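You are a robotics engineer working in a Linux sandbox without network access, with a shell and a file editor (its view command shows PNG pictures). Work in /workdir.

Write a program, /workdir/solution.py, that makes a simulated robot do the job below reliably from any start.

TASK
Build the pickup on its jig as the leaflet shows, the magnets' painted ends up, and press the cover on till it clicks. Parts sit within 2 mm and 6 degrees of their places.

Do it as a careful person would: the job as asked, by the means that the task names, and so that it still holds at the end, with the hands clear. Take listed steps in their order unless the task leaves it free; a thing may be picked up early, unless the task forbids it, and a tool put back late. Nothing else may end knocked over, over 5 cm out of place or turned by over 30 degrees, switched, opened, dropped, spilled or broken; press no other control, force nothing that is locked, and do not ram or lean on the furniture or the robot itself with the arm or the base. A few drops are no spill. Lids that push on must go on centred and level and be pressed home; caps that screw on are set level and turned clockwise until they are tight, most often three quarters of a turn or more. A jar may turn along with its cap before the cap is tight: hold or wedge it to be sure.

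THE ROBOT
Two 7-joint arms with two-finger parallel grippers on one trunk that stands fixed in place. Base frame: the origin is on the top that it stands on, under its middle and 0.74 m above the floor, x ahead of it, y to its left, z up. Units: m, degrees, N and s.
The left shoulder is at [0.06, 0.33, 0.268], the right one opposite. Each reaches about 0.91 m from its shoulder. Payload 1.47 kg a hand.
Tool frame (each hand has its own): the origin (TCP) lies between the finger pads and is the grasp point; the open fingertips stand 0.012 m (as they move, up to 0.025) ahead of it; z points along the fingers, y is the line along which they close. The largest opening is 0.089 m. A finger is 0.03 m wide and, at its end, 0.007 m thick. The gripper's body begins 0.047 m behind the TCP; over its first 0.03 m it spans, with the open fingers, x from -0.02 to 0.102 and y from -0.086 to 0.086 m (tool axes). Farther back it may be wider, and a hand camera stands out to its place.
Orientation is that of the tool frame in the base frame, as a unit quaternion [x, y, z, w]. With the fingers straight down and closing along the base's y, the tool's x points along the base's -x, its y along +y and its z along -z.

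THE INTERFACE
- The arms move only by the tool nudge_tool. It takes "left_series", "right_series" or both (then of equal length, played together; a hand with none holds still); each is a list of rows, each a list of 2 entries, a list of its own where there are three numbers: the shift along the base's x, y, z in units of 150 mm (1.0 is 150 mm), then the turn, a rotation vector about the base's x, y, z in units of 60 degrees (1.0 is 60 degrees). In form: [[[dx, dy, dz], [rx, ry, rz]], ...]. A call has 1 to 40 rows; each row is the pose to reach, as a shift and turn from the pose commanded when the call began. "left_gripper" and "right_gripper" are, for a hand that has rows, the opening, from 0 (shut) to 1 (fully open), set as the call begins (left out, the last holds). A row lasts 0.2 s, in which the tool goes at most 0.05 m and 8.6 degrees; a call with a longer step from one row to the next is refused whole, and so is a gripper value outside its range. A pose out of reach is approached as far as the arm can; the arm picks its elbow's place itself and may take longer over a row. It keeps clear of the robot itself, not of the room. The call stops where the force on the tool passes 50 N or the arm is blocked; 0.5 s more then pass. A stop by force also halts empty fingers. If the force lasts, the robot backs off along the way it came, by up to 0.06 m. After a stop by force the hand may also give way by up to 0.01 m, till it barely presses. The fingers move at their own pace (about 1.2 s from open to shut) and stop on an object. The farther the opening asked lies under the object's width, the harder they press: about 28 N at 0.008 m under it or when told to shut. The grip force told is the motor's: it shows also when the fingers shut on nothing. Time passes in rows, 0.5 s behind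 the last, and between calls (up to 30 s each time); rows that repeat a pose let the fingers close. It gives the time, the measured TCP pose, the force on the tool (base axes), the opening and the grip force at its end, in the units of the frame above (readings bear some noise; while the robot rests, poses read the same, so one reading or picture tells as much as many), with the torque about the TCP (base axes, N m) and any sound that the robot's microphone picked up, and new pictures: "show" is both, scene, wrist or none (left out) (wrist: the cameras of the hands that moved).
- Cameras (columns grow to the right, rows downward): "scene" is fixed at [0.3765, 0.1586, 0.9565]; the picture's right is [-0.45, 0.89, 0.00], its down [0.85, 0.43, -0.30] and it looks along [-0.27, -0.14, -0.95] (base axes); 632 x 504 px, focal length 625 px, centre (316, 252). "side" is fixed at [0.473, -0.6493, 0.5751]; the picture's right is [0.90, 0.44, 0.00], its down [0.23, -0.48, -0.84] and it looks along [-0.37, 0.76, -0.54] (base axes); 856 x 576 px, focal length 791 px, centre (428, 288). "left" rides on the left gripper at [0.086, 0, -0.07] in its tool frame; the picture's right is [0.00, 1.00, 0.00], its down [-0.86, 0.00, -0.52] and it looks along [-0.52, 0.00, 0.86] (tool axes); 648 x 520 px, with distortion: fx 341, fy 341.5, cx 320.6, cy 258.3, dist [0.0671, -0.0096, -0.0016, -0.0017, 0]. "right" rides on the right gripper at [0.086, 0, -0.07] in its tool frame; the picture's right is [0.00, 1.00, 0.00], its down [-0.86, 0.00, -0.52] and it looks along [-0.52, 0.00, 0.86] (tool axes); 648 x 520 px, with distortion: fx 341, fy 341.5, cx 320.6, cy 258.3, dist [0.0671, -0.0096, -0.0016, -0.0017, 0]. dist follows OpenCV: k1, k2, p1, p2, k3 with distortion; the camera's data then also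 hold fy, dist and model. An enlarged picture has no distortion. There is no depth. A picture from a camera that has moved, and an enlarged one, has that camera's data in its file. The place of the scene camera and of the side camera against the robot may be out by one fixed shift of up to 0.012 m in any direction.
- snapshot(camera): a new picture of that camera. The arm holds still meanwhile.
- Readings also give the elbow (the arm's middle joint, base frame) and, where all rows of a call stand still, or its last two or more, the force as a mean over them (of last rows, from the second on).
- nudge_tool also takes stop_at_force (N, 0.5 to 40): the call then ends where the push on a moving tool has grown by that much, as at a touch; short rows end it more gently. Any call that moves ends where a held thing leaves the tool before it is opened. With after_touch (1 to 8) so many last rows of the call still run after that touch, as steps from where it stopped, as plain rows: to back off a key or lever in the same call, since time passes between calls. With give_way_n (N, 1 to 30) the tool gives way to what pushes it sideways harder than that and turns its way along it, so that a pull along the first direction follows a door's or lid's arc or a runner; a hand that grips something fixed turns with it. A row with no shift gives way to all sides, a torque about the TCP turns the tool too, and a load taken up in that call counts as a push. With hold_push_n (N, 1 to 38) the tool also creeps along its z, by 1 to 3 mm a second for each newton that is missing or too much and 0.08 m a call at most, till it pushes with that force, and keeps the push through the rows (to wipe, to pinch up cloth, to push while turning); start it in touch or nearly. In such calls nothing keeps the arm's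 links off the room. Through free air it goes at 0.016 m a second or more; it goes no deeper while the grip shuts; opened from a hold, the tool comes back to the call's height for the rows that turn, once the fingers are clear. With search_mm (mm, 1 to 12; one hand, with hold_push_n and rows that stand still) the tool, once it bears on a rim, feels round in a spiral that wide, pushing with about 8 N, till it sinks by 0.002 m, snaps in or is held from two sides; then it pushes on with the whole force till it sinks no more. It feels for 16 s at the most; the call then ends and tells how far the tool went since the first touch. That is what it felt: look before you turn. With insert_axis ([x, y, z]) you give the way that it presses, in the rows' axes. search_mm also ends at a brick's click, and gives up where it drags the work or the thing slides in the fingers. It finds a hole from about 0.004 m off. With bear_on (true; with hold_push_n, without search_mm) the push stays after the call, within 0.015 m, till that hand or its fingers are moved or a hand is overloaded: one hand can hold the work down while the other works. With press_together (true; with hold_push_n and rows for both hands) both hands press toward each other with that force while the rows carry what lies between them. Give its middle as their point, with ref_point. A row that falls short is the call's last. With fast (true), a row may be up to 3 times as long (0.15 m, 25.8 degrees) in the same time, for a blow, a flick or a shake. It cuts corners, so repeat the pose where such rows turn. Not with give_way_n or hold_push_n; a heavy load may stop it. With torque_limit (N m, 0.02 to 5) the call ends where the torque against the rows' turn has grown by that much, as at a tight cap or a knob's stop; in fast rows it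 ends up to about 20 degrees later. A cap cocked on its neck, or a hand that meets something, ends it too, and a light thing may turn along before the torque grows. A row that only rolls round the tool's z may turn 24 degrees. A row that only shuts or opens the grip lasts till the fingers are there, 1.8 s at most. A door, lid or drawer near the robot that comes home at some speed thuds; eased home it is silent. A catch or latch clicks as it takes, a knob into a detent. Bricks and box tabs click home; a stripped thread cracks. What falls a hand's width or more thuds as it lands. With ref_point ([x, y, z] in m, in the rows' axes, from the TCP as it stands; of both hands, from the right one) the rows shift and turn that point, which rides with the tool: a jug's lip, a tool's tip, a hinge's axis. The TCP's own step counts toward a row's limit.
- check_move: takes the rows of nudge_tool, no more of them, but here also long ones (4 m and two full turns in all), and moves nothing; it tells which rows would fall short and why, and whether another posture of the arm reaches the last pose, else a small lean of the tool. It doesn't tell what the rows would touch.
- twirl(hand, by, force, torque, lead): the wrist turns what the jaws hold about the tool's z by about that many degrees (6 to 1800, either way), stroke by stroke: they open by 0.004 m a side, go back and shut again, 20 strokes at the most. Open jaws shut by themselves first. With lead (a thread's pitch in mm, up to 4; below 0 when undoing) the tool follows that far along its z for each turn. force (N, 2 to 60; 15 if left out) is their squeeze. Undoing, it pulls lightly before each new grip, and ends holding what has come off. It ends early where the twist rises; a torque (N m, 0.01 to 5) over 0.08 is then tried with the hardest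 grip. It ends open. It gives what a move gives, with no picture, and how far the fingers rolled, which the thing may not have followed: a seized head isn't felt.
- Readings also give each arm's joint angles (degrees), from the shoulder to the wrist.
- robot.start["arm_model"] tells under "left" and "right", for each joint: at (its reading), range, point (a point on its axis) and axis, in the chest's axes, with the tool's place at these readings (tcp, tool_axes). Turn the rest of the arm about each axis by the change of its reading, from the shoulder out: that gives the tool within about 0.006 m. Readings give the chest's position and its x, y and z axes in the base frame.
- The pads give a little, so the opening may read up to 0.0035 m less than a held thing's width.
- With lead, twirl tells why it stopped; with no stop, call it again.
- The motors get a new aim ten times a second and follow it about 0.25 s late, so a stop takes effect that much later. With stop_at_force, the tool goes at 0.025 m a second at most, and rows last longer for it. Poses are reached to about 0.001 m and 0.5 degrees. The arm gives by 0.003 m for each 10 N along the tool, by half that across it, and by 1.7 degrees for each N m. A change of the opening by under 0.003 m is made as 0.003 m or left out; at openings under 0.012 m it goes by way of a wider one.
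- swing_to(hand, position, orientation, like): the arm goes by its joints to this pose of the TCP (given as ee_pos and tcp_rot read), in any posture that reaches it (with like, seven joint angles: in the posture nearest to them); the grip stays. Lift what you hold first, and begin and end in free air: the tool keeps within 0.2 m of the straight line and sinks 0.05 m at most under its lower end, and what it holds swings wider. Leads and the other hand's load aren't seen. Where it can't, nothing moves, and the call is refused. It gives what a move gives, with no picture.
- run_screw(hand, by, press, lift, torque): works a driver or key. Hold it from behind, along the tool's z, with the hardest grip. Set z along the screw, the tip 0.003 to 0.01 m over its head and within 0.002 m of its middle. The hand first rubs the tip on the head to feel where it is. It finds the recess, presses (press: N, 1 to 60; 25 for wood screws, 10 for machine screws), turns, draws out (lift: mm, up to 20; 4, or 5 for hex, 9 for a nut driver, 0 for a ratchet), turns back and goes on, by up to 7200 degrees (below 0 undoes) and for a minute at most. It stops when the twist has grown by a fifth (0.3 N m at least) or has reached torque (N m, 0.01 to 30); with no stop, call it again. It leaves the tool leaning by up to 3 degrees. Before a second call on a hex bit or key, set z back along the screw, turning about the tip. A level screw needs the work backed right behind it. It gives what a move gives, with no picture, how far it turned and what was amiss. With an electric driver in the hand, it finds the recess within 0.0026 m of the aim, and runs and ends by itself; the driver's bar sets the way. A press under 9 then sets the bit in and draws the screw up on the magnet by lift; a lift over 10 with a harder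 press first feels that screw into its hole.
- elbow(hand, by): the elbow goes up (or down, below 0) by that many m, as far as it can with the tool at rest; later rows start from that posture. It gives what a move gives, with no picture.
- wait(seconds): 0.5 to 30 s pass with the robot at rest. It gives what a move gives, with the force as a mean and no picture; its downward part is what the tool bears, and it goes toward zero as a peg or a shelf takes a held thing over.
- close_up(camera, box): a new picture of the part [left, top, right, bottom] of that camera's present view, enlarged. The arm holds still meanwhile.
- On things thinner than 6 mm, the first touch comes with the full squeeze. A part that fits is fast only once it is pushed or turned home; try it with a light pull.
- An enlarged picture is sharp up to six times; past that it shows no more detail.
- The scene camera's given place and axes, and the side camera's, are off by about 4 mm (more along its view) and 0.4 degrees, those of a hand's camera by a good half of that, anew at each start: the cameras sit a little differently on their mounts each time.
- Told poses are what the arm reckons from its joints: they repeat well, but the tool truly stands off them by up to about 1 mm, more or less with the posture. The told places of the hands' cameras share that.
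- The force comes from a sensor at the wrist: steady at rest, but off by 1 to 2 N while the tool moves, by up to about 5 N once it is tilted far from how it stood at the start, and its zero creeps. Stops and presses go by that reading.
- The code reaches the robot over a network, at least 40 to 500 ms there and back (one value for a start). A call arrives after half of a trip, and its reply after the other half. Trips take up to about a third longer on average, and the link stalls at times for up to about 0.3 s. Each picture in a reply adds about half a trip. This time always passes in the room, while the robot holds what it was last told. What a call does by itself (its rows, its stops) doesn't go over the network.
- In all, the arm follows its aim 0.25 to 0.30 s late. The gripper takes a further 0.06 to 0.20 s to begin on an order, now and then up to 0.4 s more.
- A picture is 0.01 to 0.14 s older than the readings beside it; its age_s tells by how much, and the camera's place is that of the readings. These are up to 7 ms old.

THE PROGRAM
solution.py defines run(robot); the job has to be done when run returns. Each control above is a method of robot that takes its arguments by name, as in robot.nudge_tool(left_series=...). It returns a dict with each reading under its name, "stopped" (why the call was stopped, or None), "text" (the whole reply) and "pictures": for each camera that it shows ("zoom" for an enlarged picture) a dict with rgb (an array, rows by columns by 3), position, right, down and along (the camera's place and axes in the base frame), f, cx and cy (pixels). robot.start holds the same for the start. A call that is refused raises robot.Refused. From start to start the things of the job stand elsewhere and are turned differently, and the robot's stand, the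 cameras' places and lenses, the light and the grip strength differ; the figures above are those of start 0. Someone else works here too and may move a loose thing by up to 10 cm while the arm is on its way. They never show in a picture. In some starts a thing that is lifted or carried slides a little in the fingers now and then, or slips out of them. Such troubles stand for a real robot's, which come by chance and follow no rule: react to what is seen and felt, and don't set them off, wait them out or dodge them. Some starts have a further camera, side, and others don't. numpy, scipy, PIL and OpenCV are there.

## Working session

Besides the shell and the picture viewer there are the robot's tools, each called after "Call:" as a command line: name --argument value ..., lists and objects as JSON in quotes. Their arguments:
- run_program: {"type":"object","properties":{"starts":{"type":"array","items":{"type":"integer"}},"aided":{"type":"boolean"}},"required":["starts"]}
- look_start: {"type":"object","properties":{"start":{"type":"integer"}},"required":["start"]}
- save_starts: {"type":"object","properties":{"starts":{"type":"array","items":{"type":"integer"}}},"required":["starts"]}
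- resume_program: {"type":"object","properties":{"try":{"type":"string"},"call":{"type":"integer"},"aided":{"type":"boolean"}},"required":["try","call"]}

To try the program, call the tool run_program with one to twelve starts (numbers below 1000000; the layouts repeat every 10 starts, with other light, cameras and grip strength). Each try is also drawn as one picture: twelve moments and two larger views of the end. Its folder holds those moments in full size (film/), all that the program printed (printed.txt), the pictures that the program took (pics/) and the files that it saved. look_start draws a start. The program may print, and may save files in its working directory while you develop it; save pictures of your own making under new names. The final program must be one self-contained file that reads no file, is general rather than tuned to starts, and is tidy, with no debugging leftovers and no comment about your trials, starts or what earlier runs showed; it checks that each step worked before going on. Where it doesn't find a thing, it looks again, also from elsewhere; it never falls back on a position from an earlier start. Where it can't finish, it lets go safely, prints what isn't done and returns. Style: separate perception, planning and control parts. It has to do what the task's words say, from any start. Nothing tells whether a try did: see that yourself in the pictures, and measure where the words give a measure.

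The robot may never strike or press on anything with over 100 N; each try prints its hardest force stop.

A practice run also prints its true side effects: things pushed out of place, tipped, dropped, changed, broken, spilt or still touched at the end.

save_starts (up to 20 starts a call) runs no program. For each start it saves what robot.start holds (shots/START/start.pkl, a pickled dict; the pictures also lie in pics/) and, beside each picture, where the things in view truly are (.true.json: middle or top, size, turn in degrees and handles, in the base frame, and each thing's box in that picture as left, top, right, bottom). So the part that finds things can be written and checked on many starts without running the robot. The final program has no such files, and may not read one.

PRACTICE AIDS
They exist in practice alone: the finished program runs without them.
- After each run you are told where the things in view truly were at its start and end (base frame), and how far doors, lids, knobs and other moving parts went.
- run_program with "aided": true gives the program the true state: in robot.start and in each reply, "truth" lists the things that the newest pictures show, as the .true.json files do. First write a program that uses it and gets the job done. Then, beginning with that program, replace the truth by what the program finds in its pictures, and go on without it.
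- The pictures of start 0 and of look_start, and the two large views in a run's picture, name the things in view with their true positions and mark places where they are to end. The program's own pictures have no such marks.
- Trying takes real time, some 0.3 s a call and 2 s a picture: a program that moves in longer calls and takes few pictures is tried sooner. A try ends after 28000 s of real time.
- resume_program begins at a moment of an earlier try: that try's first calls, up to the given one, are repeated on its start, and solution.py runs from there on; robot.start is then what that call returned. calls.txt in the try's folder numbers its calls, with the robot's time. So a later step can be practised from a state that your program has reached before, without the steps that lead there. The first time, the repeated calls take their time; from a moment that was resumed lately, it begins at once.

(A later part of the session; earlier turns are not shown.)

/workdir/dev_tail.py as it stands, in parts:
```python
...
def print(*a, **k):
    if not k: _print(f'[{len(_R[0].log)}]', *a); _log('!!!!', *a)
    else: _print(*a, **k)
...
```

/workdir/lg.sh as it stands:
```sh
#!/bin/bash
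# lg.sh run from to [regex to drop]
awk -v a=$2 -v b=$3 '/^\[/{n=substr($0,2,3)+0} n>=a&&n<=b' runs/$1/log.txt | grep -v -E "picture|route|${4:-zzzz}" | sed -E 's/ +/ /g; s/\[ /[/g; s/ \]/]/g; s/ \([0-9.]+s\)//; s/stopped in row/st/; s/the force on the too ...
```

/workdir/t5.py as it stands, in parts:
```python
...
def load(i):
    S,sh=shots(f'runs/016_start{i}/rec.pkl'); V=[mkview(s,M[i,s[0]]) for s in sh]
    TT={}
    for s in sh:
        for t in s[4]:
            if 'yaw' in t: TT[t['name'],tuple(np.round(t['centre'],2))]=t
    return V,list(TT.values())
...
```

```bash
cd /workdir; cat src/c_see2.py src/c_see3.py
```

```text
# ======================================================================================
# Perception: finding the things of the job
# ======================================================================================

FIXTURES, PARTS = (JIG, RACK, BOARD), (PLATE, BOBBIN, COVER)
LEVEL, LOOSE = (5, 5, 2, 0.15, 0.15, 3), (4, 4, 5, 10, 5, 4)
STANDING, LEANING, LYING = (2, 2, 0.01, 0.01, 0.01, 0.01), (0.5, 0.5, 0.01, 4, 4, 0.01), (0.01, 2, 2, 8, 0.01, 0.01)
RARITY = {STANDING: 0.0, LEANING: 0.08, LYING: 0.14}
CAP_TONES = {RED_MAGNET: np.array([1, -1.5, 0.5]), BLUE_MAGNET: np.array([-1, 0, 1])}


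def best_of(things):
    return max(things, key=lambda thing: thing.merit, default=None)


def solids_of(things):
    return [solid for thing in things for solid in thing.solids]


def true_mount(view, tool, opening):
    """The camera's pose on its hand, from how it sees the fingers; None if they are not plain to see."""
    shape = finger_shape(opening)
    fingers = best_of(fit(Thing(shape, tool @ rigid(shift)), [view], (3, 3, 4, 0.25, 0.25, 0.25), 2.5)
                      for shift in itertools.product((0, -3.5, 3.5), repeat=3))
    return inverse(fingers.pose) @ view.pose if fingers.support > 0.8 else None


def find_fixture(shape, view, yaw=None):
    """A large thing that stands level on the table, turned anyhow or to about a yaw."""
    yaws = np.arange(0, 180, 3.0) if yaw is None else yaw + np.arange(-42, 43, 1.5)
    poses = guesses(shape, shape.tone, Plan(view, shape.level, 2.5), yaws, 3)
    poses += [pose @ flat(0, 0, 0, 180) for pose in poses if shape is JIG and yaw is None]
    return best_of(fit(Thing(shape, pose), [view], LEVEL, 4.0) for pose in poses)


def find_leaflet(view, jig_pose):
    """The leaflet, which stands behind the jig and faces about the same way."""
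    yaws = heading(jig_pose[:3, 0]) + np.arange(-42, 43, 1.5)
    poses = guesses(LEAFLET, LEAFLET.tone, Plan(view, LEAFLET.level, 2.5), yaws, 60)
    behind = [pose for pose in poses if carried(inverse(jig_pose), pose[:3, 3])[1] > 120]
    return best_of(fit(Thing(LEAFLET, pose), [view], LEVEL, 4.0) for pose in behind[:6])


def find_part(shape, view, floor=10.0):
    """The plate, the bobbin or the cover, lying level or propped on an edge."""
    plan, yaws = Plan(view, floor + shape.level, 1.6), np.arange(0, 360 / len(shape.turns), 5.0)
    poses = [pose for tone in np.atleast_2d(shape.tone) for pose in guesses(shape, tone, plan, yaws, 3)]
    poses += [pose @ rigid((0, -8, 0), spin("z", 180)) for pose in poses if len(shape.turns) == 1]
    best = best_of(fit(Thing(shape, pose), [view], LOOSE, 3.0) for pose in poses)
    if 0.3 < best.support < 0.85:
        top = rigid(UP * shape.height)
        level = flat(*carried(best.pose, top[:3, 3]), heading(best.pose[:3, 0]))
        tilts = [rigid(R=spin("x", roll) @ spin("y", pitch)) for roll in (-26, 0, 26) for pitch in (-9, 0, 9)]
        best = best_of([best] + [fit(Thing(shape, level @ tilt @ inverse(top)), [view], LOOSE, 3.0) for tilt in tilts])
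    return best


def refit(thing, view, others=(), height=None):
    """A thing that is known to within a few millimetres, as a new view shows it; level if its height is given."""
    pose, spread = thing.pose, LOOSE
    if height is not None:
        pose, spread = flat(*pose[:2, 3], height, heading(pose[:3, 0])), LEVEL
    best = fit(Thing(thing.shape, pose), [view], spread, 3.0, others)
    for shifts in ([(x, y, 0) for x in (-4, 0, 4) for y in (-3.5, 3.5)], [(x, 0, 0) for x in (-7, -3.5, 3.5, 7)]):
        best = best_of([best] + [fit(Thing(thing.shape, pose @ rigid(shift)), [view], spread, 3.0, others) for shift in shifts])
        pose = pose @ rigid((0, carried(inverse(pose), best.pose[:3, 3])[1], 0))
    return best


def cap_spots(shape, view):
    """Points on the lines of sight along which a dot of a magnet's paint stands out from all round it."""
    plan = Plan(view, shape.level, 0.8)
    paint = cv2.GaussianBlur(plan.image @ CAP_TONES[shape].astype(np.float32), (0, 0), 1.0 / plan.cell)
    span = np.arange(-10, 11) * plan.cell
    ring = np.abs(np.hypot(span[:, None], span) - 6.3) < 0.6 * plan.cell
    contrast = (paint - cv2.dilate(paint, ring.astype(np.uint8))) * cv2.erode(plan.seen, np.ones((11, 11)))
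    return [plan.points[(np.linalg.norm(plan.points - plan.points[top], axis=2) < 6) & (paint > paint[top] - contrast[top] / 2)].mean(0)
            for top in peaks(contrast, 6 / plan.cell, 12) if contrast[top] > 0.36]


def floor_under(point, ground):
    """The height at which a thing would rest there, on the table or on one of some level things."""
    return max([solid.top for solid in solids_of(ground) if solid.distance((*point[:2], solid.top - 0.8)) < 0], default=0.0)


def slid(pose, point, eye, height):
    """A pose, moved along the line of sight till a point that rides with it is at a height.

    A picture tells a thing's direction much better than its distance.
    """
    return shifted(pose, (point - eye) * (height - point[2]) / (point - eye)[2])


def grounded(thing, view, ground):
    """A fixture set on the table, or a part lifted out of what it lies on."""
    floor = 0.0 if thing.shape in FIXTURES else min(floor_under(corner, ground) for corner in thing.corners)
    lift = floor - (thing.pose[2, 3] if thing.shape in FIXTURES else thing.corners[:, 2].min())
    if lift < 0 and thing.shape not in FIXTURES:
        return thing
    return replace(thing, pose=slid(thing.pose, thing.cap, view.eye, thing.cap[2] + lift))


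def magnet_guesses(shape, view, spot, ground):
    """Yields (pose, spread) for the ways a magnet could stand, lie or lean in the rack with its cap on a line of sight."""
    nearest = min(ground, key=lambda thing: thing.solids[0].distance(spot), default=None)
    along = (1, 0, 0) if nearest is None else nearest.pose[:3, 0]
    holes = [carried(rack.pose, (x, 0, RACK_FLOOR)) for rack in ground if rack.shape is RACK for x in RACK_HOLES]
    for floor in {0.0} | {solid.top for solid in solids_of(ground) if solid.distance(view.at_height(spot, solid.top)) < 40}:
        foot = view.at_height(spot, floor + shape.level) - shape.level * UP
        if floor_under(foot, ground) == floor and all(np.linalg.norm(foot - bottom) > 10 for bottom in holes):
            yield rigid(foot, axes_from(UP, along)), STANDING
        for axis in map(level_direction, range(0, 360, 10)):
            foot = view.at_height(spot, floor + POLE_RADIUS) - shape.level * axis
            if floor_under(foot + axis * shape.height / 2, ground) == floor:
                yield rigid(foot, axes_from(axis, -UP)), LYING
    for bottom in holes:
        cap, pivot = view.at_height(spot, RACK_FLOOR + shape.level), bottom + 4 * UP
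        if np.linalg.norm((cap - bottom)[:2]) < 2:
            yield rigid(cap - shape.level * UP, axes_from(UP, along)), STANDING
        if angle_between(cap - pivot, UP) < 22:
            yield rigid(pivot - 4 * unit(cap - pivot), axes_from(cap - pivot, along)), LEANING


def find_magnet(shape, spot, views, ground):
    """The magnet whose cap the first view shows at a spot; all views help to tell how it stands."""
    others = [solid for solid in solids_of(ground) if solid.distance(spot) < 40]

    def promise(guess):
        match = Match(Thing(shape, guess[0]), views, 0.8, others)
        return (match.support(guess[0]) + match.support(guess[0], 1.3)) / 2

    guessed = list(magnet_guesses(shape, views[0], spot, ground))
    lying = sorted((guess for guess in guessed if guess[1] is LYING), key=promise)[-2:]
    fitted = [(fit(Thing(shape, pose), views, spread, 1.3, others).pose, spread)
              for pose, spread in [guess for guess in guessed if guess[1] is not LYING] + lying]
    best = max(fitted, key=lambda guess: promise(guess) - RARITY[guess[1]], default=None)
    return best and replace(fit(Thing(shape, best[0]), views[:1], best[1], 0.6, others), support=promise(best))


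def find_held(shape, tool, grip, view):
    """A part between the fingers, which may have slid or turned in the plane of their pads."""
    spread, pivot = (3, 0.5, 2, 2, 3, 0.7), shape.height - 4
    slips = [(0, 0, 0), (0, -3, 0), (0, -6, 0), (0, 0, -10), (0, 0, 10), (3, 0, 0), (-3, 0, 0)]
    if shape in MAGNETS:
        # It is too small to show its distance or its tilt towards the camera, so it is taken to slide along its axis.
        grip = rigid(grip[:3, 3], axes_from(grip[:3, 2], np.cross((0, 1, 0), grip[:3, 2])))
        spread, slips = (0.01, 0.3, 3, 0.3, 0.5, 0.01), slips[:3]
    starts = [tool @ grip @ rigid((x, 0, z + pivot), spin("y", turn)) @ rigid(-UP * pivot) for x, z, turn in slips]
    found = [fit(Thing(shape, pose), [view], spread, 1.6, pivot=pivot) for pose in starts]
    return max(found, key=lambda part: part.support + 0.1 * (part is found[0]))


# ======================================================================================
# Perception: what is known to be on the table
# ======================================================================================

class Bench:
    """The things that stand or lie about, and the steps that are built on the jig."""

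    def __init__(self):
        self.things, self.built = [], []

    def all(self, *shapes):
        return [thing for thing in self.things if thing.shape in shapes]

    def one(self, shape):
        return best_of(self.all(shape))

    def knows(self, *shapes):
        return all(any(thing.support > 0 for thing in self.all(shape)) for shape in shapes)

    def swap(self, old, new):
        self.things = [thing for thing in self.things if thing not in old] + new

    def seated(self, step):
        return Thing(step.shape, self.one(JIG).pose @ step.seat)

    def assembly(self):
        return [self.seated(step) for step in self.built] if self.all(JIG) else []

    def solids(self, *without):
        return solids_of(thing for thing in self.things + self.assembly() if thing not in without)

    def ground(self):
        """The things on which a loose part may rest."""
        return self.all(*FIXTURES) + [part for part in self.assembly() if part.shape not in MAGNETS]

    def solids_near(self, thing):
        return [solid for solid in self.solids(thing) if solid.distance(thing.middle) < 80]

    def wanted(self):
        """The shapes of the parts that are still to be built, one for each."""
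        return [step.shape for step in STEPS if step not in self.built]

    def locate(self, shape, view):
        """Looks all over a view for a fixture or a larger part. The jig keeps its front once that is known."""
        if shape in PARTS:
            return find_part(shape, view)
        return find_fixture(shape, view, heading(self.one(JIG).pose[:3, 0]) if shape is JIG and self.built else None)

    def is_real(self, thing, view):
        """Whether a thing shows well in a view, the right way up, and is no picture on the leaflet."""
        printed = any(solid.hides(view.at_height(thing.middle, 0)[None], view.eye)[0] for solid in solids_of(self.all(LEAFLET)))
        return thing.support > thing.shape.proof and thing.merit > 0.58 and not thing.lies and not printed

    def search(self, shapes, view):
        """Looks for the fixtures, or for those of the larger parts that are still to be built."""
        for shape in shapes:
            found = self.locate(shape, view) if shape in FIXTURES or shape in self.wanted() else None
            if found and self.is_real(found, view):
                self.swap(self.all(shape), [best_of(self.all(shape) + [found])])

    def review(self, view):
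        """Brings the things that a view shows up to date."""
        for thing in self.all(*FIXTURES) + self.all(*PARTS):
            if view.frames(thing.corners).mean() > 0.3:
                found = refit(thing, view, self.solids_near(thing), 0.0 if thing.shape in FIXTURES else None)
                if found.support < thing.shape.proof + 0.05:
                    found = best_of([found, self.locate(thing.shape, view)])
                if self.is_real(found, view):
                    self.swap([thing], [grounded(found, view, self.ground())])
        found = [find_magnet(shape, spot, [view], self.ground()) for shape in MAGNETS for spot in self.spots(shape, view)]
        found = [magnet for magnet in found if magnet and magnet.support > 0.3]
        stale = [magnet for magnet in self.all(*MAGNETS) if self.should_show(magnet, view)
                 or any(np.linalg.norm(magnet.cap - new.cap) < 10 for new in found if new.shape is magnet.shape)]
        self.swap(stale, found)

    def spots(self, shape, view):
        """The dots of a magnet's paint in a view, but for those that are printed or belong to the pickup."""
        blinds = solids_of(self.all(LEAFLET) + [part for part in self.assembly() if part.shape in MAGNETS])
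        return [spot for spot in cap_spots(shape, view)
                if not any(solid.hides(view.at_height(spot, 0)[None], view.eye, 3.0)[0] for solid in blinds)]

    def should_show(self, magnet, view):
        around = magnet.cap + np.c_[circle(12, corners=8), np.zeros(8)]
        return view.shows(around, self.solids_near(magnet)).all()

    def measure(self, thing, views):
        """A thing as a close view and some wider ones show it; None if they don't."""
        if thing.shape in MAGNETS:
            spots = [spot for spot in self.spots(thing.shape, views[0])
                     if np.linalg.norm(views[0].at_height(spot, thing.cap[2]) - thing.cap) < 8]
            found = best_of(filter(None, (find_magnet(thing.shape, spot, views, self.ground()) for spot in spots)))
        else:
            found = fit(thing, views, LOOSE, 2.0)
        return found if found and found.support > 0.45 else None

    def candidates(self, step):
        """The things that may serve for a step. One that was left on the jig goes first, as it is in the way."""
        things, base = self.all(step.shape), self.one(JIG).solids[0]
        return [thing for thing in things if base.distance((*thing.middle[:2], 0)) <= 0] or things

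    def room_for(self, step):
        """The rack and a free shift that takes it away from a step's part right beside it, or (None, None)."""
        for rack, part in itertools.product(self.all(RACK), self.candidates(step)):
            beside = [thing for thing in self.things if rack.solids[0].distance((*thing.middle[:2], 0)) > 0]
            shift = -32 * np.sign(carried(inverse(rack.pose), part.middle)[1]) * rack.pose[:3, 1]
            moved = rack.solids[0].placed(rigid(shift))
            if (part in beside and rack.solids[0].distance(part.corners).min() < 20
                    and all(moved.distance(thing.corners).min() > 20 for thing in beside)):
                return rack, shift
        return None, None

    def nearest(self, shape, point, within):
        near = [thing for thing in self.all(shape) if np.linalg.norm(thing.middle - point) < within]
        return min(near, key=lambda thing: np.linalg.norm(thing.middle - point), default=None)

    def sight_assembly(self, view, held, surely):
        """The jig's pose as a near view shows it, with that view's own errors; None if the jig is not there.

        held: the next part, unless it is set in; surely: whether the jig is known well enough to be only trimmed.
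        """
        jig, others = self.one(JIG), held.solids if held else []
        whole = Thing(assembly_shape(len(self.built), 0 if held else 1), jig.pose)
        found = fit(whole, [view], (1.5, 1.5, 1.5, 0.1, 0.1, 0.5), 1.5, others)
        if found.sight > 0.15 and (found.support < 0.6 or not surely):
            found = max(found, refit(whole, view, others, 0.0), key=lambda thing: thing.support + 0.03 * (thing is found))
        if found.sight > 0.15 and found.support < 0.55:
            anew = refit(replace(whole, pose=find_fixture(JIG, view, heading(jig.pose[:3, 0])).pose), view, others, 0.0)
            found = max(found, anew, key=lambda thing: thing.support + 0.1 * (thing is found))
        if found.support < 0.4:
            self.swap([jig], [replace(jig, support=jig.support * (found.sight < 0.3))])
            return jig.pose if self.knows(JIG) else None
        pose = self.by_bobbin(found.pose, view, others) if self.wanted()[0] in MAGNETS else found.pose
        top = carried(pose, UP * PIN_TOP)
        x, y, _ = view.at_height(top, PIN_TOP)
        self.swap([jig], [Thing(JIG, flat(x, y, 0, heading(pose[:3, 0])), found.support, found.sight)])
        return pose

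    def by_bobbin(self, jig_pose, view, others):
        """The jig's pose, trimmed to suit the bobbin, which has some play on its pins."""
        magnets = solids_of(Thing(step.shape, jig_pose @ step.seat) for step in self.built if step.shape in MAGNETS)
        bobbin = fit(Thing(BOBBIN, jig_pose @ STEPS[1].seat), [view], (0.5, 0.5, 0.5, 0.1, 0.1, 0.5), 1.0, others + magnets)
        return bobbin.pose @ inverse(STEPS[1].seat) if bobbin.support > 0.6 else jig_pose

    def lift_of(self, step, view, jig_pose):
        """How far a part stands above its seat; None if the view doesn't show it there."""
        seat = jig_pose @ step.seat
        others = solids_of(Thing(built.shape, jig_pose @ built.seat) for built in self.built
                           if step.shape is not COVER or built.shape in MAGNETS)
        found = max((fit(Thing(step.shape, raised(seat, lift)), [view], (0.3, 0.3, 3, 2, 2, 0.5), 1.2, others)
                     for lift in np.arange(0, step.caught + 2, 2.0)), key=lambda part: part.support)
        return float(gap(seat, found.pose)[2]) if found.support > 0.5 else None
```

```bash
cd /workdir; cat src/c_see.py; cat lay.py t24.py; cat t36.py t41.py | head -70
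```

```text
# ======================================================================================
# Perception: pictures, and finding a shape in them
# ======================================================================================

def camera_pose(picture):
    axes = np.column_stack([picture["right"], picture["down"], picture["along"]])
    return rigid(1000 * np.array(picture["position"]), Rotation.from_matrix(axes).as_matrix())


class View:
    """An undistorted picture, the pose of its camera and the solids that block its sight."""

    def __init__(self, picture, pose, blinds=()):
        self.pose, self.eye, self.blinds = pose, pose[:3, 3], list(blinds)
        self.focal, self.centre = picture["f"], np.array([picture["cx"], picture["cy"]]) - 0.5
        self.image = cv2.GaussianBlur(np.log(picture["rgb"].astype(np.float32) + 12), (0, 0), 0.8)
        self.size = np.array(self.image.shape[1::-1])

    def project(self, points):
        p = (points - self.eye) @ self.pose[:3, :3]
        return self.centre + self.focal * p[..., :2] / np.maximum(p[..., 2:], 1.0)

    def scale(self, point):
        """Pixels to a millimetre at a point."""
        return self.focal / max((point - self.eye) @ self.pose[:3, 2], 1.0)

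    def at_height(self, points, z):
        """Where the lines of sight through the points reach a height."""
        rays = points - self.eye
        return self.eye + rays * (z - self.eye[2]) / rays[..., 2:]

    def footprint(self, z):
        """Where the picture's corners fall on a level plane, or a far point for those that don't."""
        rays = unit(np.c_[rectangle(*self.size, *(self.size / 2 - self.centre)), np.full(4, self.focal)]) @ self.pose[:3, :3].T
        return self.eye + rays * (z - self.eye[2]) / np.minimum(rays[:, 2:], -0.2)

    def aim(self, z):
        return self.at_height(carried(self.pose, np.r_[self.size / 2 - self.centre, self.focal]), z)

    def colours(self, pixels, blur=0.0):
        image = cv2.GaussianBlur(self.image, (0, 0), blur) if blur > 0.5 else self.image
        return cv2.remap(image, pixels.astype(np.float32), None, cv2.INTER_LINEAR, borderMode=cv2.BORDER_REPLICATE)

    def frames(self, points):
        pixels = self.project(points)
        return np.all((pixels > 3) & (pixels < self.size - 4), -1)

    def shows(self, points, solids=()):
        seen = self.frames(points)
        for solid in self.blinds:
            seen &= ~solid.hides(points, self.eye, 0.2)
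        for solid in solids:
            seen &= ~solid.hides(points, self.eye)
        return seen


def facing_edges(edges, eye, solids=()):
    """The edge samples that show from a point, with tangents that have the thing on their left."""
    left, right = ((edges[:, k] * (eye - edges[:, 0])).sum(1) > 0 for k in (2, 3))
    edges = edges.copy()
    edges[right, 1] *= -1
    edges = edges[left != right]
    for solid in solids:
        edges = edges[~solid.hides(edges[:, 0], eye)]
    return edges


def find_edges(view, edges, reach):
    """Looks across each edge sample, so many pixels either way, for the likeliest step in colour.

    Gives the pixels found, the directions searched, how far each step can be trusted, and whether its tone is right.
    """
    pixels = view.project(edges[:, 0])
    along = unit(view.project(edges[:, 0] + 0.1 * edges[:, 1]) - pixels)
    inward = along[:, ::-1] * [1, -1]
    steps = np.arange(-np.ceil(reach) - 2, np.ceil(reach) + 2.5)
    lines = pixels[:, None] + steps[:, None] * inward[:, None]
    profile = np.mean([view.colours(lines + k * along[:, None]) for k in (-1.5, 0, 1.5)], 0)
    change = profile[:, 2:] - profile[:, :-2]
    plain, toned = np.linalg.norm(change, axis=2), np.einsum("nsc,ntc->nst", change, edges[:, 4:]).max(2)
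    toned = np.where(edges[:, 4].any(1)[:, None], toned, 0.7 * plain)
    strength = np.maximum(toned, 0) + 0.3 * plain
    before, peak, after = strength[:, :-2], strength[:, 1:-1], strength[:, 2:]
    merit = np.sqrt(peak) * ((peak >= before) & (peak >= after)) * np.exp(-0.7 * (steps[2:-2] / reach) ** 2)
    best = np.arange(len(edges)), merit.argmax(1)
    fraction = 0.5 * (before - after)[best] / np.minimum((before - 2 * peak + after)[best], -1e-6)
    offsets = steps[2:-2][best[1]] + np.clip(fraction, -0.5, 0.5)
    trust = np.clip(peak[best] / 0.04 - 0.5, 0, 1) * (merit[best] > 0)
    return pixels + offsets[:, None] * inward, inward, trust, toned[:, 1:-1][best] > 0


class Match:
    """A thing's edges paired with the steps in colour that the views show within some millimetres of them."""

    def __init__(self, thing, views, reach, others=()):
        edges, self.pairs, trust, in_tone, facing = moved_edges(thing.shape.edges, thing.pose), [], [[]], [[]], 0
        for view in views:
            shown = facing_edges(edges, view.eye, thing.solids)
            facing += len(shown)
            shown = shown[view.shows(shown[:, 0], others)]
            if len(shown):
                scale = view.scale(thing.middle)
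                pixels, inward, trusted, toned = find_edges(view, shown, max(2.0, reach * scale))
                self.pairs.append((view, carried(inverse(thing.pose), shown[:, 0]), pixels, inward / (1 + scale / 4)))
                trust.append(trusted)
                in_tone.append(toned)
        self.trust, self.in_tone = np.concatenate(trust), np.concatenate(in_tone)
        self.sight = len(self.trust) / max(facing, 1)

    def misses(self, pose):
        """How far each edge is off at a pose, in units of a pixel and a quarter of a millimetre."""
        return np.concatenate([[]] + [((view.project(carried(pose, points)) - pixels) * inward).sum(1)
                                      for view, points, pixels, inward in self.pairs])

    def support(self, pose, tolerance=0.6):
        borne_out = self.trust * (0.4 + 0.6 * self.in_tone) * (np.abs(self.misses(pose)) < tolerance)
        return float(borne_out.sum() / max(len(borne_out), 1) * min(self.sight / 0.25, 1))


def fit(thing, views, spread, reach=2.0, others=(), pivot=0.0):
    """The thing, moved so that its edges lie on those in the views.

    spread: how far it may be from where it is believed to be, along and about its own axes, which meet at the height pivot.
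    """
    def pose(change):
        return thing.pose @ rigid(UP * pivot) @ twist(change) @ rigid(-UP * pivot)

    change, prior = np.zeros(6), np.diag(np.asarray(spread, float) ** -2.0)
    for stage in (reach, 0.6 * reach, 0.3 * reach + 0.2, 0.5, 0.4):
        match = Match(Thing(thing.shape, pose(change)), views, stage, others)
        for _ in range(3):
            miss = match.misses(pose(change))
            slopes = np.column_stack([match.misses(pose(change + 0.01 * e)) - miss for e in np.eye(6)]) / 0.01
            weights = match.trust / (1 + (miss / (0.8 * stage)) ** 2) * 80 / max(len(miss), 80) / 0.3 ** 2
            change -= np.linalg.solve(slopes.T * weights @ slopes + prior, slopes.T * weights @ miss + prior @ change)
    return Thing(thing.shape, pose(change), match.support(pose(change)), match.sight)


class Plan:
    """What a view shows of a level plane, as a picture in the base frame's x and y."""

    def __init__(self, view, z, cell, around=None, radius=400.0):
        around, corners = view.aim(z) if around is None else around, view.footprint(z)[:, :2]
        low = np.maximum(corners.min(0), around[:2] - radius)
        high = np.maximum(np.minimum(corners.max(0), around[:2] + radius), low + 8 * cell)
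        x, y = np.meshgrid(*[np.arange(a, b, cell) for a, b in zip(low, high)])
        self.cell, self.points = cell, np.dstack([x, y, np.full(x.shape, float(z))])
        self.image = view.colours(view.project(self.points), 0.35 * cell * view.scale(view.aim(z)))
        self.seen = view.frames(self.points).astype(np.uint8)

    def slopes(self, tone):
        """The directions in which a tone rises, each as long as the rise is plain, up to one."""
        level = self.image @ tone.astype(np.float32)
        rise = np.dstack([cv2.Sobel(level, -1, 1, 0), cv2.Sobel(level, -1, 0, 1)]) / 4
        rise *= cv2.erode(self.seen, np.ones((3, 3)))[..., None]
        return rise / np.sqrt((rise ** 2).sum(2, keepdims=True) + 0.08 ** 2)


def peaks(score, apart, count):
    """Indices of the highest values that lie some cells apart, best first."""
    tops = np.argwhere(score >= cv2.dilate(score, np.ones((2 * int(apart) + 1,) * 2)))
    return [tuple(top) for top in tops[np.argsort(-score[tuple(tops.T)])[:count]]]


def guesses(shape, tone, plan, yaws, count):
    """The level poses at which a shape's plainest edges best match the steps of a tone in a plan view."""
    edges = shape.edges[np.abs(shape.edges[:, 0, 2] - shape.level) < 2.5]
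    half = int(np.linalg.norm(edges[:, 0, :2], axis=1).max() / plan.cell) + 2
    slopes = cv2.copyMakeBorder(plan.slopes(tone), half, half, half, half, cv2.BORDER_CONSTANT)
    slopes = cv2.GaussianBlur(slopes, (0, 0), 0.7)
    scores = []
    for yaw in yaws:
        turned = moved_edges(edges, flat(0, 0, 0, yaw))
        columns, rows = np.round(turned[:, 0, :2] / plan.cell).astype(int).T + half
        template = np.zeros((2 * half + 1, 2 * half + 1, 2), np.float32)
        np.add.at(template, (rows, columns), np.cross(UP, turned[:, 1])[:, :2] / len(edges))
        scores.append(cv2.matchTemplate(slopes, template, cv2.TM_CCORR))
    best, which = np.max(scores, 0), np.argmax(scores, 0)
    return [flat(*(plan.points[top] - UP * shape.level), yaws[which[top]]) for top in peaks(best, 5 / plan.cell, count)]
# planning over all layouts from true poses
exec(open('t5.py').read().split("if __name__")[0])
class Dummy:
    class Refused(Exception): pass
def layout(i):
    V,TT=load(i); S,_=shots(f'runs/016_start{i}/rec.pkl'); r=Dummy(); r.start=S; J=Job(r); B=J.bench
    for x in TT:
        shape={v:k for k,v in NAME.items()}.get(x['name']); c=np.array(x['centre'])*1e3
        if shape in FIXTURES: B.things.append(Thing(shape,flat(c[0],c[1],0,x['yaw'])))
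        if shape in MAGNETS:
            if x['tilt']>45:
                found=[find_magnet(shape,s,[v],[]) for v in V[1:6] for s in cap_spots(shape,v) if np.linalg.norm(v.at_height(s,3)-c)<14]
                ax=[f for f in found if f.lies][0].pose[:3,2]; B.things.append(Thing(shape,rigid(c-ax*shape.height/2+[0,0,.1],axes_from(ax,-UP))))
            else: B.things.append(Thing(shape,flat(c[0],c[1],10 if c[2]>15 else 0,90)))
    jig=B.one(JIG).pose
    for shape in PARTS:
        B.things.append(best_of(grounded(f,v,B.all(*FIXTURES)) for v in V[1:5] for f in [find_part(shape,v)] if not f.lies and f.pose[0,3]>0))
    lf=[x for x in TT if x['name']==NAME[LEAFLET]][0]; c=np.array(lf['centre'])*1e3; B.things.append(Thing(LEAFLET,flat(c[0],c[1],0,lf['yaw'])@rigid((0,-96,0))))
    J.behind=back_row(B.one(JIG),B.one(LEAFLET)); out=[]
    for h in HANDS: J.hands.readings[h+'_joint angles']=PARKED
    return J
def why(J,thing,room=None):
    P=J.planner; room=room or J.room(thing)
    for tool,g in thing.grasps():
        tips,sp=carried(tool,finger_points(*g.jaws)),hand_spheres(g.jaws[1]); c=carried(tool,sp[:,:3]); gs=guard_spheres(g.jaws[1])
        ko=P.keep_off(carried(tool,gs[None,:,:3]),gs[:,3])[0]; fr=min([tips[:,2].min()]+[s.distance(tips).min() for s in room+TRUNK]); hr=min([(c[:,2]-sp[:,3]).min()]+[(s.distance(c)-sp[:,3]).min() for s in room+TRUNK])
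        row=[ko,fr,hr]; txt=''
        if ko>1.5 and fr>0.2 and hr>0:
            for h in HANDS:
                Q=P.arms[h].postures(tool,6.); cost=P.posture_costs(h,Q,g.jaws[1],room) if len(Q) else np.array([np.inf])
                ok=[q for q in Q[np.argsort(cost)[:np.isfinite(cost).sum()]][:8] if P.confirmed(Option(h,tool,0,g.jaws,thing.way_out,thing,posture=q),room)]
                txt+=f' {h[0]}:{len(Q)}/{np.isfinite(cost).sum()}/{len(ok)} c{cost.min():.0f}'
        yield g,tool,row,txt

def show(J,thing,step,n=12):
    L=[x for x in why(J,thing) if x[3]]
    print(thing.shape.name,thing.pose[:3,3].round(),len(L))
    for g,tool,row,txt in sorted(L,key=lambda x:x[0].cost+J.planner.hand_cost(x[1],x[0].jaws,J.room(thing)))[:n]:
        pl=[next(J.placings(step,h,g,inverse(g.tool),thing),None) for h in HANDS]
        print(f' c{g.cost:.0f} h{J.planner.hand_cost(tool,g.jaws,J.room(thing)):.0f}',tool[:3,3].round(),'lean',round(angle_between(tool[:3,2],-UP)),'x',round(heading(tool[:3,0])),np.round(row,1),txt,'place',[p and round(p.cost) for p in pl])
# planning over all layouts from true poses
exec(open('t5.py').read().split("if __name__")[0])
class Dummy:
    class Refused(Exception): pass
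for i in map(int,sys.argv[1:]):
    V,TT=load(i); S,_=shots(f'runs/016_start{i}/rec.pkl'); r=Dummy(); r.start=S; J=Job(r); B=J.bench
    for x in TT:
        shape={v:k for k,v in NAME.items()}.get(x['name']); c=np.array(x['centre'])*1e3
        if shape in FIXTURES: B.things.append(Thing(shape,flat(c[0],c[1],0,x['yaw'])))
        if shape in MAGNETS:
            if x['tilt']>45:
                found=[find_magnet(shape,s,[v],[]) for v in V[1:6] for s in cap_spots(shape,v) if np.linalg.norm(v.at_height(s,3)-c)<14]
                ax=[f for f in found if f.lies][0].pose[:3,2]; B.things.append(Thing(shape,rigid(c-ax*shape.height/2+[0,0,.1],axes_from(ax,-UP))))
            else: B.things.append(Thing(shape,flat(c[0],c[1],10 if c[2]>15 else 0,90)))
    jig=B.one(JIG).pose
    for shape in PARTS:
        B.things.append(best_of(grounded(f,v,B.all(*FIXTURES)) for v in V[1:5] for f in [find_part(shape,v)] if not f.lies and f.pose[0,3]>0))
    lf=[x for x in TT if x['name']==NAME[LEAFLET]][0]; c=np.array(lf['centre'])*1e3; B.things.append(Thing(LEAFLET,flat(c[0],c[1],0,lf['yaw'])@rigid((0,-96,0))))
    J.behind=back_row(B.one(JIG),B.one(LEAFLET)); out=[]
    for h in HANDS: J.hands.readings[h+'_joint angles']=PARKED
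    for step in STEPS:
        t0=time.time(); o=J.plan_pick(step,B.all(step.shape))
        if o is None: out.append(f'NONE {step.name} {[(t.pose[:3,3].round(),t.lies) for t in B.all(step.shape)]}'); B.built.append(step); continue
        B.swap([o.thing],[]); p=next(J.placings(step,o.hand,o.grasp,inverse(o.grasp.tool)),o); B.built.append(step); J.hands.readings[o.hand+'_joint angles']=p.posture
        gs=guard_spheres(o.jaws[1]); ko=J.planner.keep_off(carried(o.tool,gs[None,:,:3]),gs[:,3])[0]
        out.append(f"{step.name[:4]}:{o.hand[0]} c{o.cost:.0f} l{angle_between(o.tool[:3,2],-UP):.0f} g{o.grasp.cost:.0f}"+(f' ko{ko:.0f}' if ko<20 else '')+(f' LYING yaw{heading(p.tool[:3,2]):.0f} {p.posture.round()}' if o.thing.lies else '')+(f' {time.time()-t0:.0f}s' if time.time()-t0>3 else ''))
    print(i,' | '.join(out))
# true slip of held parts: truth at the last picture before the grasp vs. truth at pictures while held
exec(open('sn.py').read().split("if __name__")[0])
import os
for d in sorted(glob.glob('runs/0*')):
    if not os.path.exists(d+'/snap.pkl') or int(d[5:8])<int(sys.argv[1]): continue
    try: R=Run(d[5:])
    except Exception as e: continue
    rd=dict(R.S); last=None; held=None; out=[]
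    for k,(n,kw,r) in enumerate(R.L,1):
        if not isinstance(r,dict): continue
        rd.update(r)
        if 'left the tool' in (r.get('stopped') or ''): out.append(f'{k} LEFT')
        if n=='close_up' and r.get('truth'):
            last=r['truth']
            if held:
                h,name,p0,t0=held; T=tool_of(rd,h)
                c=[x for x in last if x['name']==name and 'centre' in x]
                if c:
                    x=min(c,key=lambda x:np.linalg.norm(carried(inverse(T),np.array(x['centre'])*1e3)-p0)); e=carried(inverse(T),np.array(x['centre'])*1e3)-p0
                    out.append(f"{k}:{name[:4]}{e.round().astype(int).tolist()}t{x.get('tilt')}" if np.linalg.norm(e)>1.8 else '.')
        for h in HANDS:
            g=kw.get(h+'_gripper')
            if g is not None:
                held=None
                if g==0 and rd[h+'_grip_width']>0.004 and last:
                    T=tool_of(rd,h); x=min((x for x in last if 'centre' in x and not any(s in x['name'] for s in ('jig','rack','board'))),key=lambda x:np.linalg.norm(np.array(x['centre'])*1e3-carried(T,(0,0,25))))
                    held=(h,x['name'],carried(inverse(T),np.array(x['centre'])*1e3),x.get('tilt')); out.append('|')
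    print(d[5:],''.join(o if len(o)==1 else ' '+o+' ' for o in out))
# things that turn up at a new place away from the jig and from the hands
exec(open('lib.py').read())
import os
for d in sorted(glob.glob('runs/0*')):
    if not os.path.exists(d+'/rec.pkl') or int(d[5:8])<int(sys.argv[1]): continue
    try: S,L=pickle.load(open(d+'/rec.pkl','rb'))
    except Exception: continue
    rd=dict(S); known=[(x['name'],np.array(x['centre'])*1e3) for x in S.get('truth',[]) if 'centre' in x]; out=[]
    for k,(n,kw,r) in enumerate(L,1):
        if not isinstance(r,dict): continue
        rd.update(r)
        for x in r.get('truth') or []:
            if 'centre' not in x: continue
            c=np.array(x['centre'])*1e3; same=[p for nm,p in known if nm==x['name']]
            if same and min(np.linalg.norm(p-c) for p in same)<4: continue
            jig=[p for nm,p in known if nm=='pickup jig']
            if any(np.linalg.norm(c-1e3*np.array(rd[h+'_ee_pos']))<50 for h in HANDS) or (jig and x['name']!='pickup jig' and np.linalg.norm((c-jig[0])[:2])<30): continue
            cap={'red-tipped pole magnet':2,'blue-tipped pole magnet':4}.get(x['name'],1)
            if len(same)>=cap: out.append(f"{k} {x['name'][:14]} {c.round()} t{x.get('tilt')} from {min(same,key=lambda p:np.linalg.norm(p-c)).round()}")
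            known.append((x['name'],c))
    if out: print(d[5:],out[:5])
```

```bash
cd /workdir; grep -n "shortfall(clear" -B4 -A4 src_022/e_plan.py | cut -c1-200; python3 t41.py 27 2>&1 | cut -c1-300; grep -l check_move runs/*/calls.txt | head -3; ls runs | wc -l; ls *.py | tr '\n' ' '
```

```text
135-        centres, radii = centres[:, (link >= 2) & (link < 7)], radii[(link >= 2) & (link < 7)]
136-        lowest = (centres[..., 2] - radii).min(1)
137-        clear = np.min([lowest] + [(solid.distance(centres) - radii).min(1) for solid in room if solid.high > lowest.min() - 50], 0)
138-        margin, elbow, wrist = arm.margin(postures), postures[:, 3], np.abs(postures[:, 5])
139:        costs = (0.03 * shortfall(robot, 50) ** 2 + 0.03 * shortfall(clear, 50) ** 2 + 0.1 * shortfall(margin, 25) ** 2
140-                 + 0.05 * shortfall(elbow, 65) ** 2 + 0.05 * shortfall(wrist, 25) ** 2
141-                 + 0.04 * np.abs(postures[:, [2, 4]]).sum(1))
142-        return np.where((robot > 3) & (clear > 8) & (margin > 3) & (elbow > 32), costs, np.inf)
143-
027_start20 ['51 carton [ 183. -660.   11.] t0 from [  53. -660.    9.]', '83 red plug [ 41. 600.   6.] t90 from [ 81. 600.   6.]']
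027_start21 ['17 carton [117. 460.  11.] t0 from [247. 460.   9.]']
027_start23 ['56 carton [247. 560.   9.] t0 from [117. 560.  11.]', '69 wound bobbin [493. 379.  18.] t133 from [171. 171.  17.]', '70 wound bobbin [492. 370.  13.] t103 from [493. 379.  18.]']
027_start24 ['35 copper base pl [205. 109.  17.] t27 from [108. 179.  18.]']
027_start25 ['100 yellow plug [ 423. -750.    6.] t90 from [ 383. -750.    6.]', '229 magnet rack [ 217. -331.    9.] t0 from [ 184. -330.    9.]']
027_start26 ['61 wound bobbin [231.  56.  20.] t17 from [178. 189.  17.]', '177 blue plug [ 341. -600.    6.] t90 from [ 301. -600.    6.]']
027_start27 ['60 carton [247. 610.   9.] t0 from [117. 610.  11.]', '243 magnet rack [ 167. -241.    9.] t1 from [ 186. -252.    9.]', '245 magnet rack [ 160. -236.    9.] t0 from [ 167. -241.    9.]', '283 blue-tipped po [ 243. -278.    3.] t90 from [ 218. -263.    3.]', '301 blue-tipped po [  55. 
027_start28 ['1 blue plug [ 341. -800.    6.] t90 from [ 301. -800.    6.]', '17 carton [117. 460.  11.] t0 from [247. 460.   9.]']
027_start29 ['1 blue plug [ 301. -700.    6.] t90 from [ 341. -700.    6.]', '78 red plug [ 219. -700.    6.] t90 from [ 259. -700.    6.]']
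027_start35 ['3 yellow plug [ 423. -750.    6.] t90 from [ 383. -750.    6.]', '62 carton [117. 510.  11.] t0 from [247. 510.   9.]', '243 magnet rack [ 215. -332.    9.] t0 from [ 184. -330.    9.]']
027_start37 ['207 magnet rack [ 167. -241.    9.] t1 from [ 186. -252.    9.]', '209 magnet rack [ 159. -236.    9.] t0 from [ 167. -241.    9.]', '246 blue-tipped po [ 249. -263.    3.] t90 from [ 218. -263.    3.]', '267 blue-tipped po [ 279. -263.    3.] t90 from [ 249. -263.    3.]', '268 yellow
runs/003_start4/calls.txt
runs/006_start1/calls.txt
runs/020_start2/calls.txt
75
dev2.py dev3.py dev_tail.py devlib.py dims.py exp1.py exp10.py exp11.py exp12.py exp13.py exp2.py exp3.py exp4.py exp5.py exp6.py exp7.py exp8.py exp9.py fit0.py fit1.py fit2.py kin.py lay.py lib.py mont.py ov.py plantest.py pt2.py pt3.py reach.py sh2.py sn.py solution.py sub.py t1.py t10.py t11.py t12.py t13.py t14.py t15.py t16.py t17.py t18.py t19.py t2.py t20.py t21.py t22.py t23.py t24.py t25.py t26.py t27.py t28.py t29.py t29b.py t3.py t30.py t31.py t32.py t33.py t34.py t35.py t36.py t37.py t38.py t39.py t4.py t40.py t41.py t42.py t43.py t44.py t45.py t46.py t47.py t48.py t49.py t5.py t50.py t51.py t52.py t6.py t7.py t8.py t9.py tr.py why.py 
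```

View /workdir/start0/pics/000_scene.png

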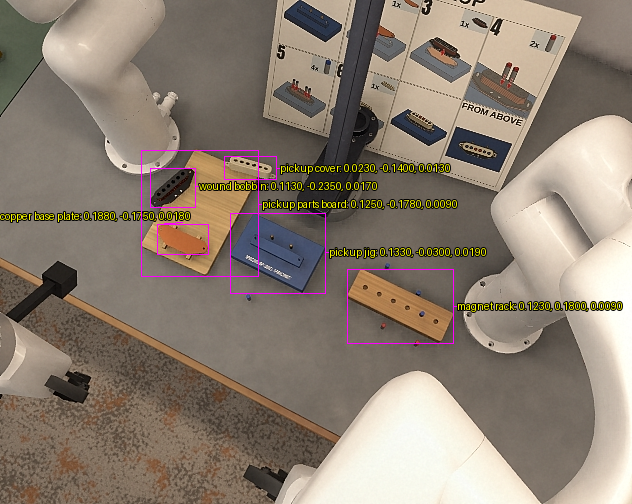

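```bash
cd /workdir; cat > t53.py <<'E'
import pickle,glob
seen=0
for d in ['runs/003_start4','runs/006_start1','runs/020_start2']:
    try: S,L=pickle.load(open(d+'/rec.pkl','rb'))
    except Exception as e: print(d,e); continue
    ts={}
    for n,kw,r in L:
        if n=='check_move': ts.setdefault(str(r['text'] if isinstance(r,dict) else r)[:30],(r['text'][:420],[k for k in r if k not in('text',)]) if isinstance(r,dict) else r)
    for t in list(ts.values())[:4]: print(d,t)
E
python3 t53.py; grep -h -m3 -i "fall\|reach" runs/003_start4/printed.txt runs/006_start1/printed.txt runs/020_start2/printed.txt | cut -c1-300; ./lg.sh 027_start27 228 250 "^ <|review" | cut -c1-170
```

```text
runs/003_start4 [Errno 2] No such file or directory: 'runs/003_start4/rec.pkl'
runs/006_start1 [Errno 2] No such file or directory: 'runs/006_start1/rec.pkl'
runs/020_start2 [Errno 2] No such file or directory: 'runs/020_start2/rec.pkl'
{'stopped': None, 'text': 'every row is in reach', 'every row is in reach': '', 'truth': [{'name': 'copper base plate', 'centre': [0.108, 0.179, 0.018], 'size': [0.088, 0.03, 0.002], 'yaw': -92.0, 'tilt': 0, 'foot_top_z': [0.017, 0.019]}, {'name': 'wound bobbin', 'centre': [0.172, 0.177, 0.017], 'si
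{'stopped': None, 'text': 'right hand would fall short: row 12, 13, 14, 15, 16, 17, 18, 19, 20, 21, 22, 23, 24 (row 12: joint 2, 7 at its end (1 is at the shoulder); short by 0.013 m and 6.0 degrees; no clear posture reaches the last pose from here)', 'right hand would fall short': 'row 12, 13, 14, 
{'stopped': None, 'text': "right hand would fall short: row 11, 12 (row 11: the arm would meet the robot's body; short by 0.033 m and 6.0 degrees; no clear posture reaches the last pose from here)", 'right hand would fall short': "row 11, 12 (row 11: the arm would meet the robot's body; short by 0.0
    every row is in reach [  90.73  -65.84  -61.05  159.76  124.85  -76.63 -107.4 ]
    every row is in reach [  74.87  -69.15  -79.46  172.38  103.27  -70.73 -113.07]
    right hand would fall short: row 3, 4, 5, 6, 7, 8 (row 3: the arm would meet the robot's body; short by 0.003 m and 0.0 degrees; no clear posture reaches the last pose from here; it does with the tool turned by [11.0, -11.0, 0.0] degrees about the base axes) [  36.36  -49.54  -64.28  177.87  117
[228 394] nudge l [165.7 1.5 74.1] w 12.8 F [0.3 -0.4 0.4] [61 -10 9 160 33 25 101] 
[229 395] nudge l [165.8 1.7 98.4] w 12.8 F [0.2 0. -0.1] [59 -16 10 159 29 30 104] 
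[230 395] sight_assembly [168.5 -19. 1.5] <jig [167.9 -20.5 0.] y-90 t0.0 s0.77/0.68 err[0.9 -0.5 -1.] tt0>
[230 395] lift_of 0.22201792300138834
[230 395] build =========== done blue magnet in hole 1
[230 395] plan_pick <opt left c1091 [229.1 -265.8 25.5] lean0 yaw-14 g50 [75 35 -1 86 1 59 60]>
[231 397] nudge l [165.3 2. 120.5] w 12.8 F [0.4 -0.1 0.1] [58 -20 10 158 27 35 106] 
[232 401] swing l [216.7 -200. 138.1] w 12.8 F [0.2 0. 0.1] [68 13 4 122 8 30 -24] dq 1 
 <rack [186.7 -251. -0.] y69 t0.3 s0.99/0.93 err[0.7 1. -0.5] tt0>
 <blue m [217.6 -253.3 3.1] y95 t90.0 s0.88/1.00 err[0.5 0.2 0.1] tt90>
[233 401] look_closer None
[233 401] plan_pick <opt left c1085 [229.2 -265.5 25.5] lean0 yaw-14 g50 [74 35 0 86 0 59 60]>
[234 403] swing l [207.5 -194.5 121.1] w 12.8 F [0.4 -0.5 -0.1] [74 21 0 108 0 51 -37] dq 1 
[235 405] nudge l [207.5 -194.7 121.1] w 60.3 F [0.4 -0.4 0.3] [74 21 0 108 0 51 -37] 
 <rack [186.9 -251.2 0.] y69 t0.1 s1.00/0.73 err[0.9 0.8 -0.5] tt0>
 <blue m [213.3 -253.8 3.1] y112 t90.0 s0.67/0.86 err[-1.3 0.3 0.1] tt90>
[236 405] follow_up <opt left c17 [208.3 -195.2 29.7] lean0 yaw-111 g16 [73 21 2 108 -1 51 -36]>
[237 407] nudge l [207.9 -195.6 121.1] w 60.3 F [0.3 0. -0.2] [74 21 0 107 0 52 -37] 
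[238 408] nudge l [208.2 -195.6 52.2] w 60.3 F [0.2 -0.4 0.4] [73 28 1 110 -1 42 -36] 
[239 408] measure <rack [188. -251.8 0.9] y69 t3.6 s0.63/0.59 err[1.5 0.4 0.3] tt0>
[239 408] follow_up <opt left c17 [207.3 -194.9 30.4] lean4 yaw-111 g16 [75 20 1 111 -4 48 -32]>
[240 410] nudge l [206.2 -194.2 48.8] w 60.3 F [0.3 -0.5 -0.3] [76 27 -1 113 -4 38 -32] 
[241 412] nudge l [207.2 -195.2 30.2] w 60.3 F [0.5 -0.1 0.2] [76 29 -1 113 -5 36 -32] stop_at_force=4 
[242 414] nudge l [207.7 -195. 30.4] w 50.5 F [0. -0.7 0.4] [75 29 0 113 -4 36 -32] 
[243 417] nudge l [184.4 -183.4 31.4] w 50.5 F [8.3 -1.1 0.2] [78 27 -1 117 -5 34 -27] 
[244 418] nudge l [180.8 -182.6 30.4] w 51.9 F [12.1 1.4 0.3] [78 27 0 117 -5 34 -28] 
[245 420] nudge l [170.3 -184.6 29.3] w 60.0 F [0.1 -0.2 0.2] [78 27 1 117 -5 35 -30] 
[246 421] nudge l [170.5 -183.6 53.7] w 60.0 F [0.5 -0.3 0.1] [77 24 2 117 -5 38 -30] 
[246 421] !!!! blue magnet in hole 6: the left hand fell short of its pose
[247 422] nudge l [170.4 -183.8 121.1] w 60.0 F [0.3 -0.1 -0.1] [76 17 3 115 -4 47 -31] 
[247 422] explore 3
[248 424] swing l [93.6 -44.1 440.2] w 60.0 F [0.4 -0.1 0.2] [79 -5 -3 87 14 112 15] dq 12 
[249 427] swing l [82.2 8.9 661.6] w 60.0 F [0.4 0.1 0.3] [86 -18 -5 64 8 111 7] dq 4 
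[250 428] swing l [60.3 196.1 840.8] w 60.0 F [0.1 -0.2 1.] [88 -30 -1 40 3 110 -1] dq 3 
```

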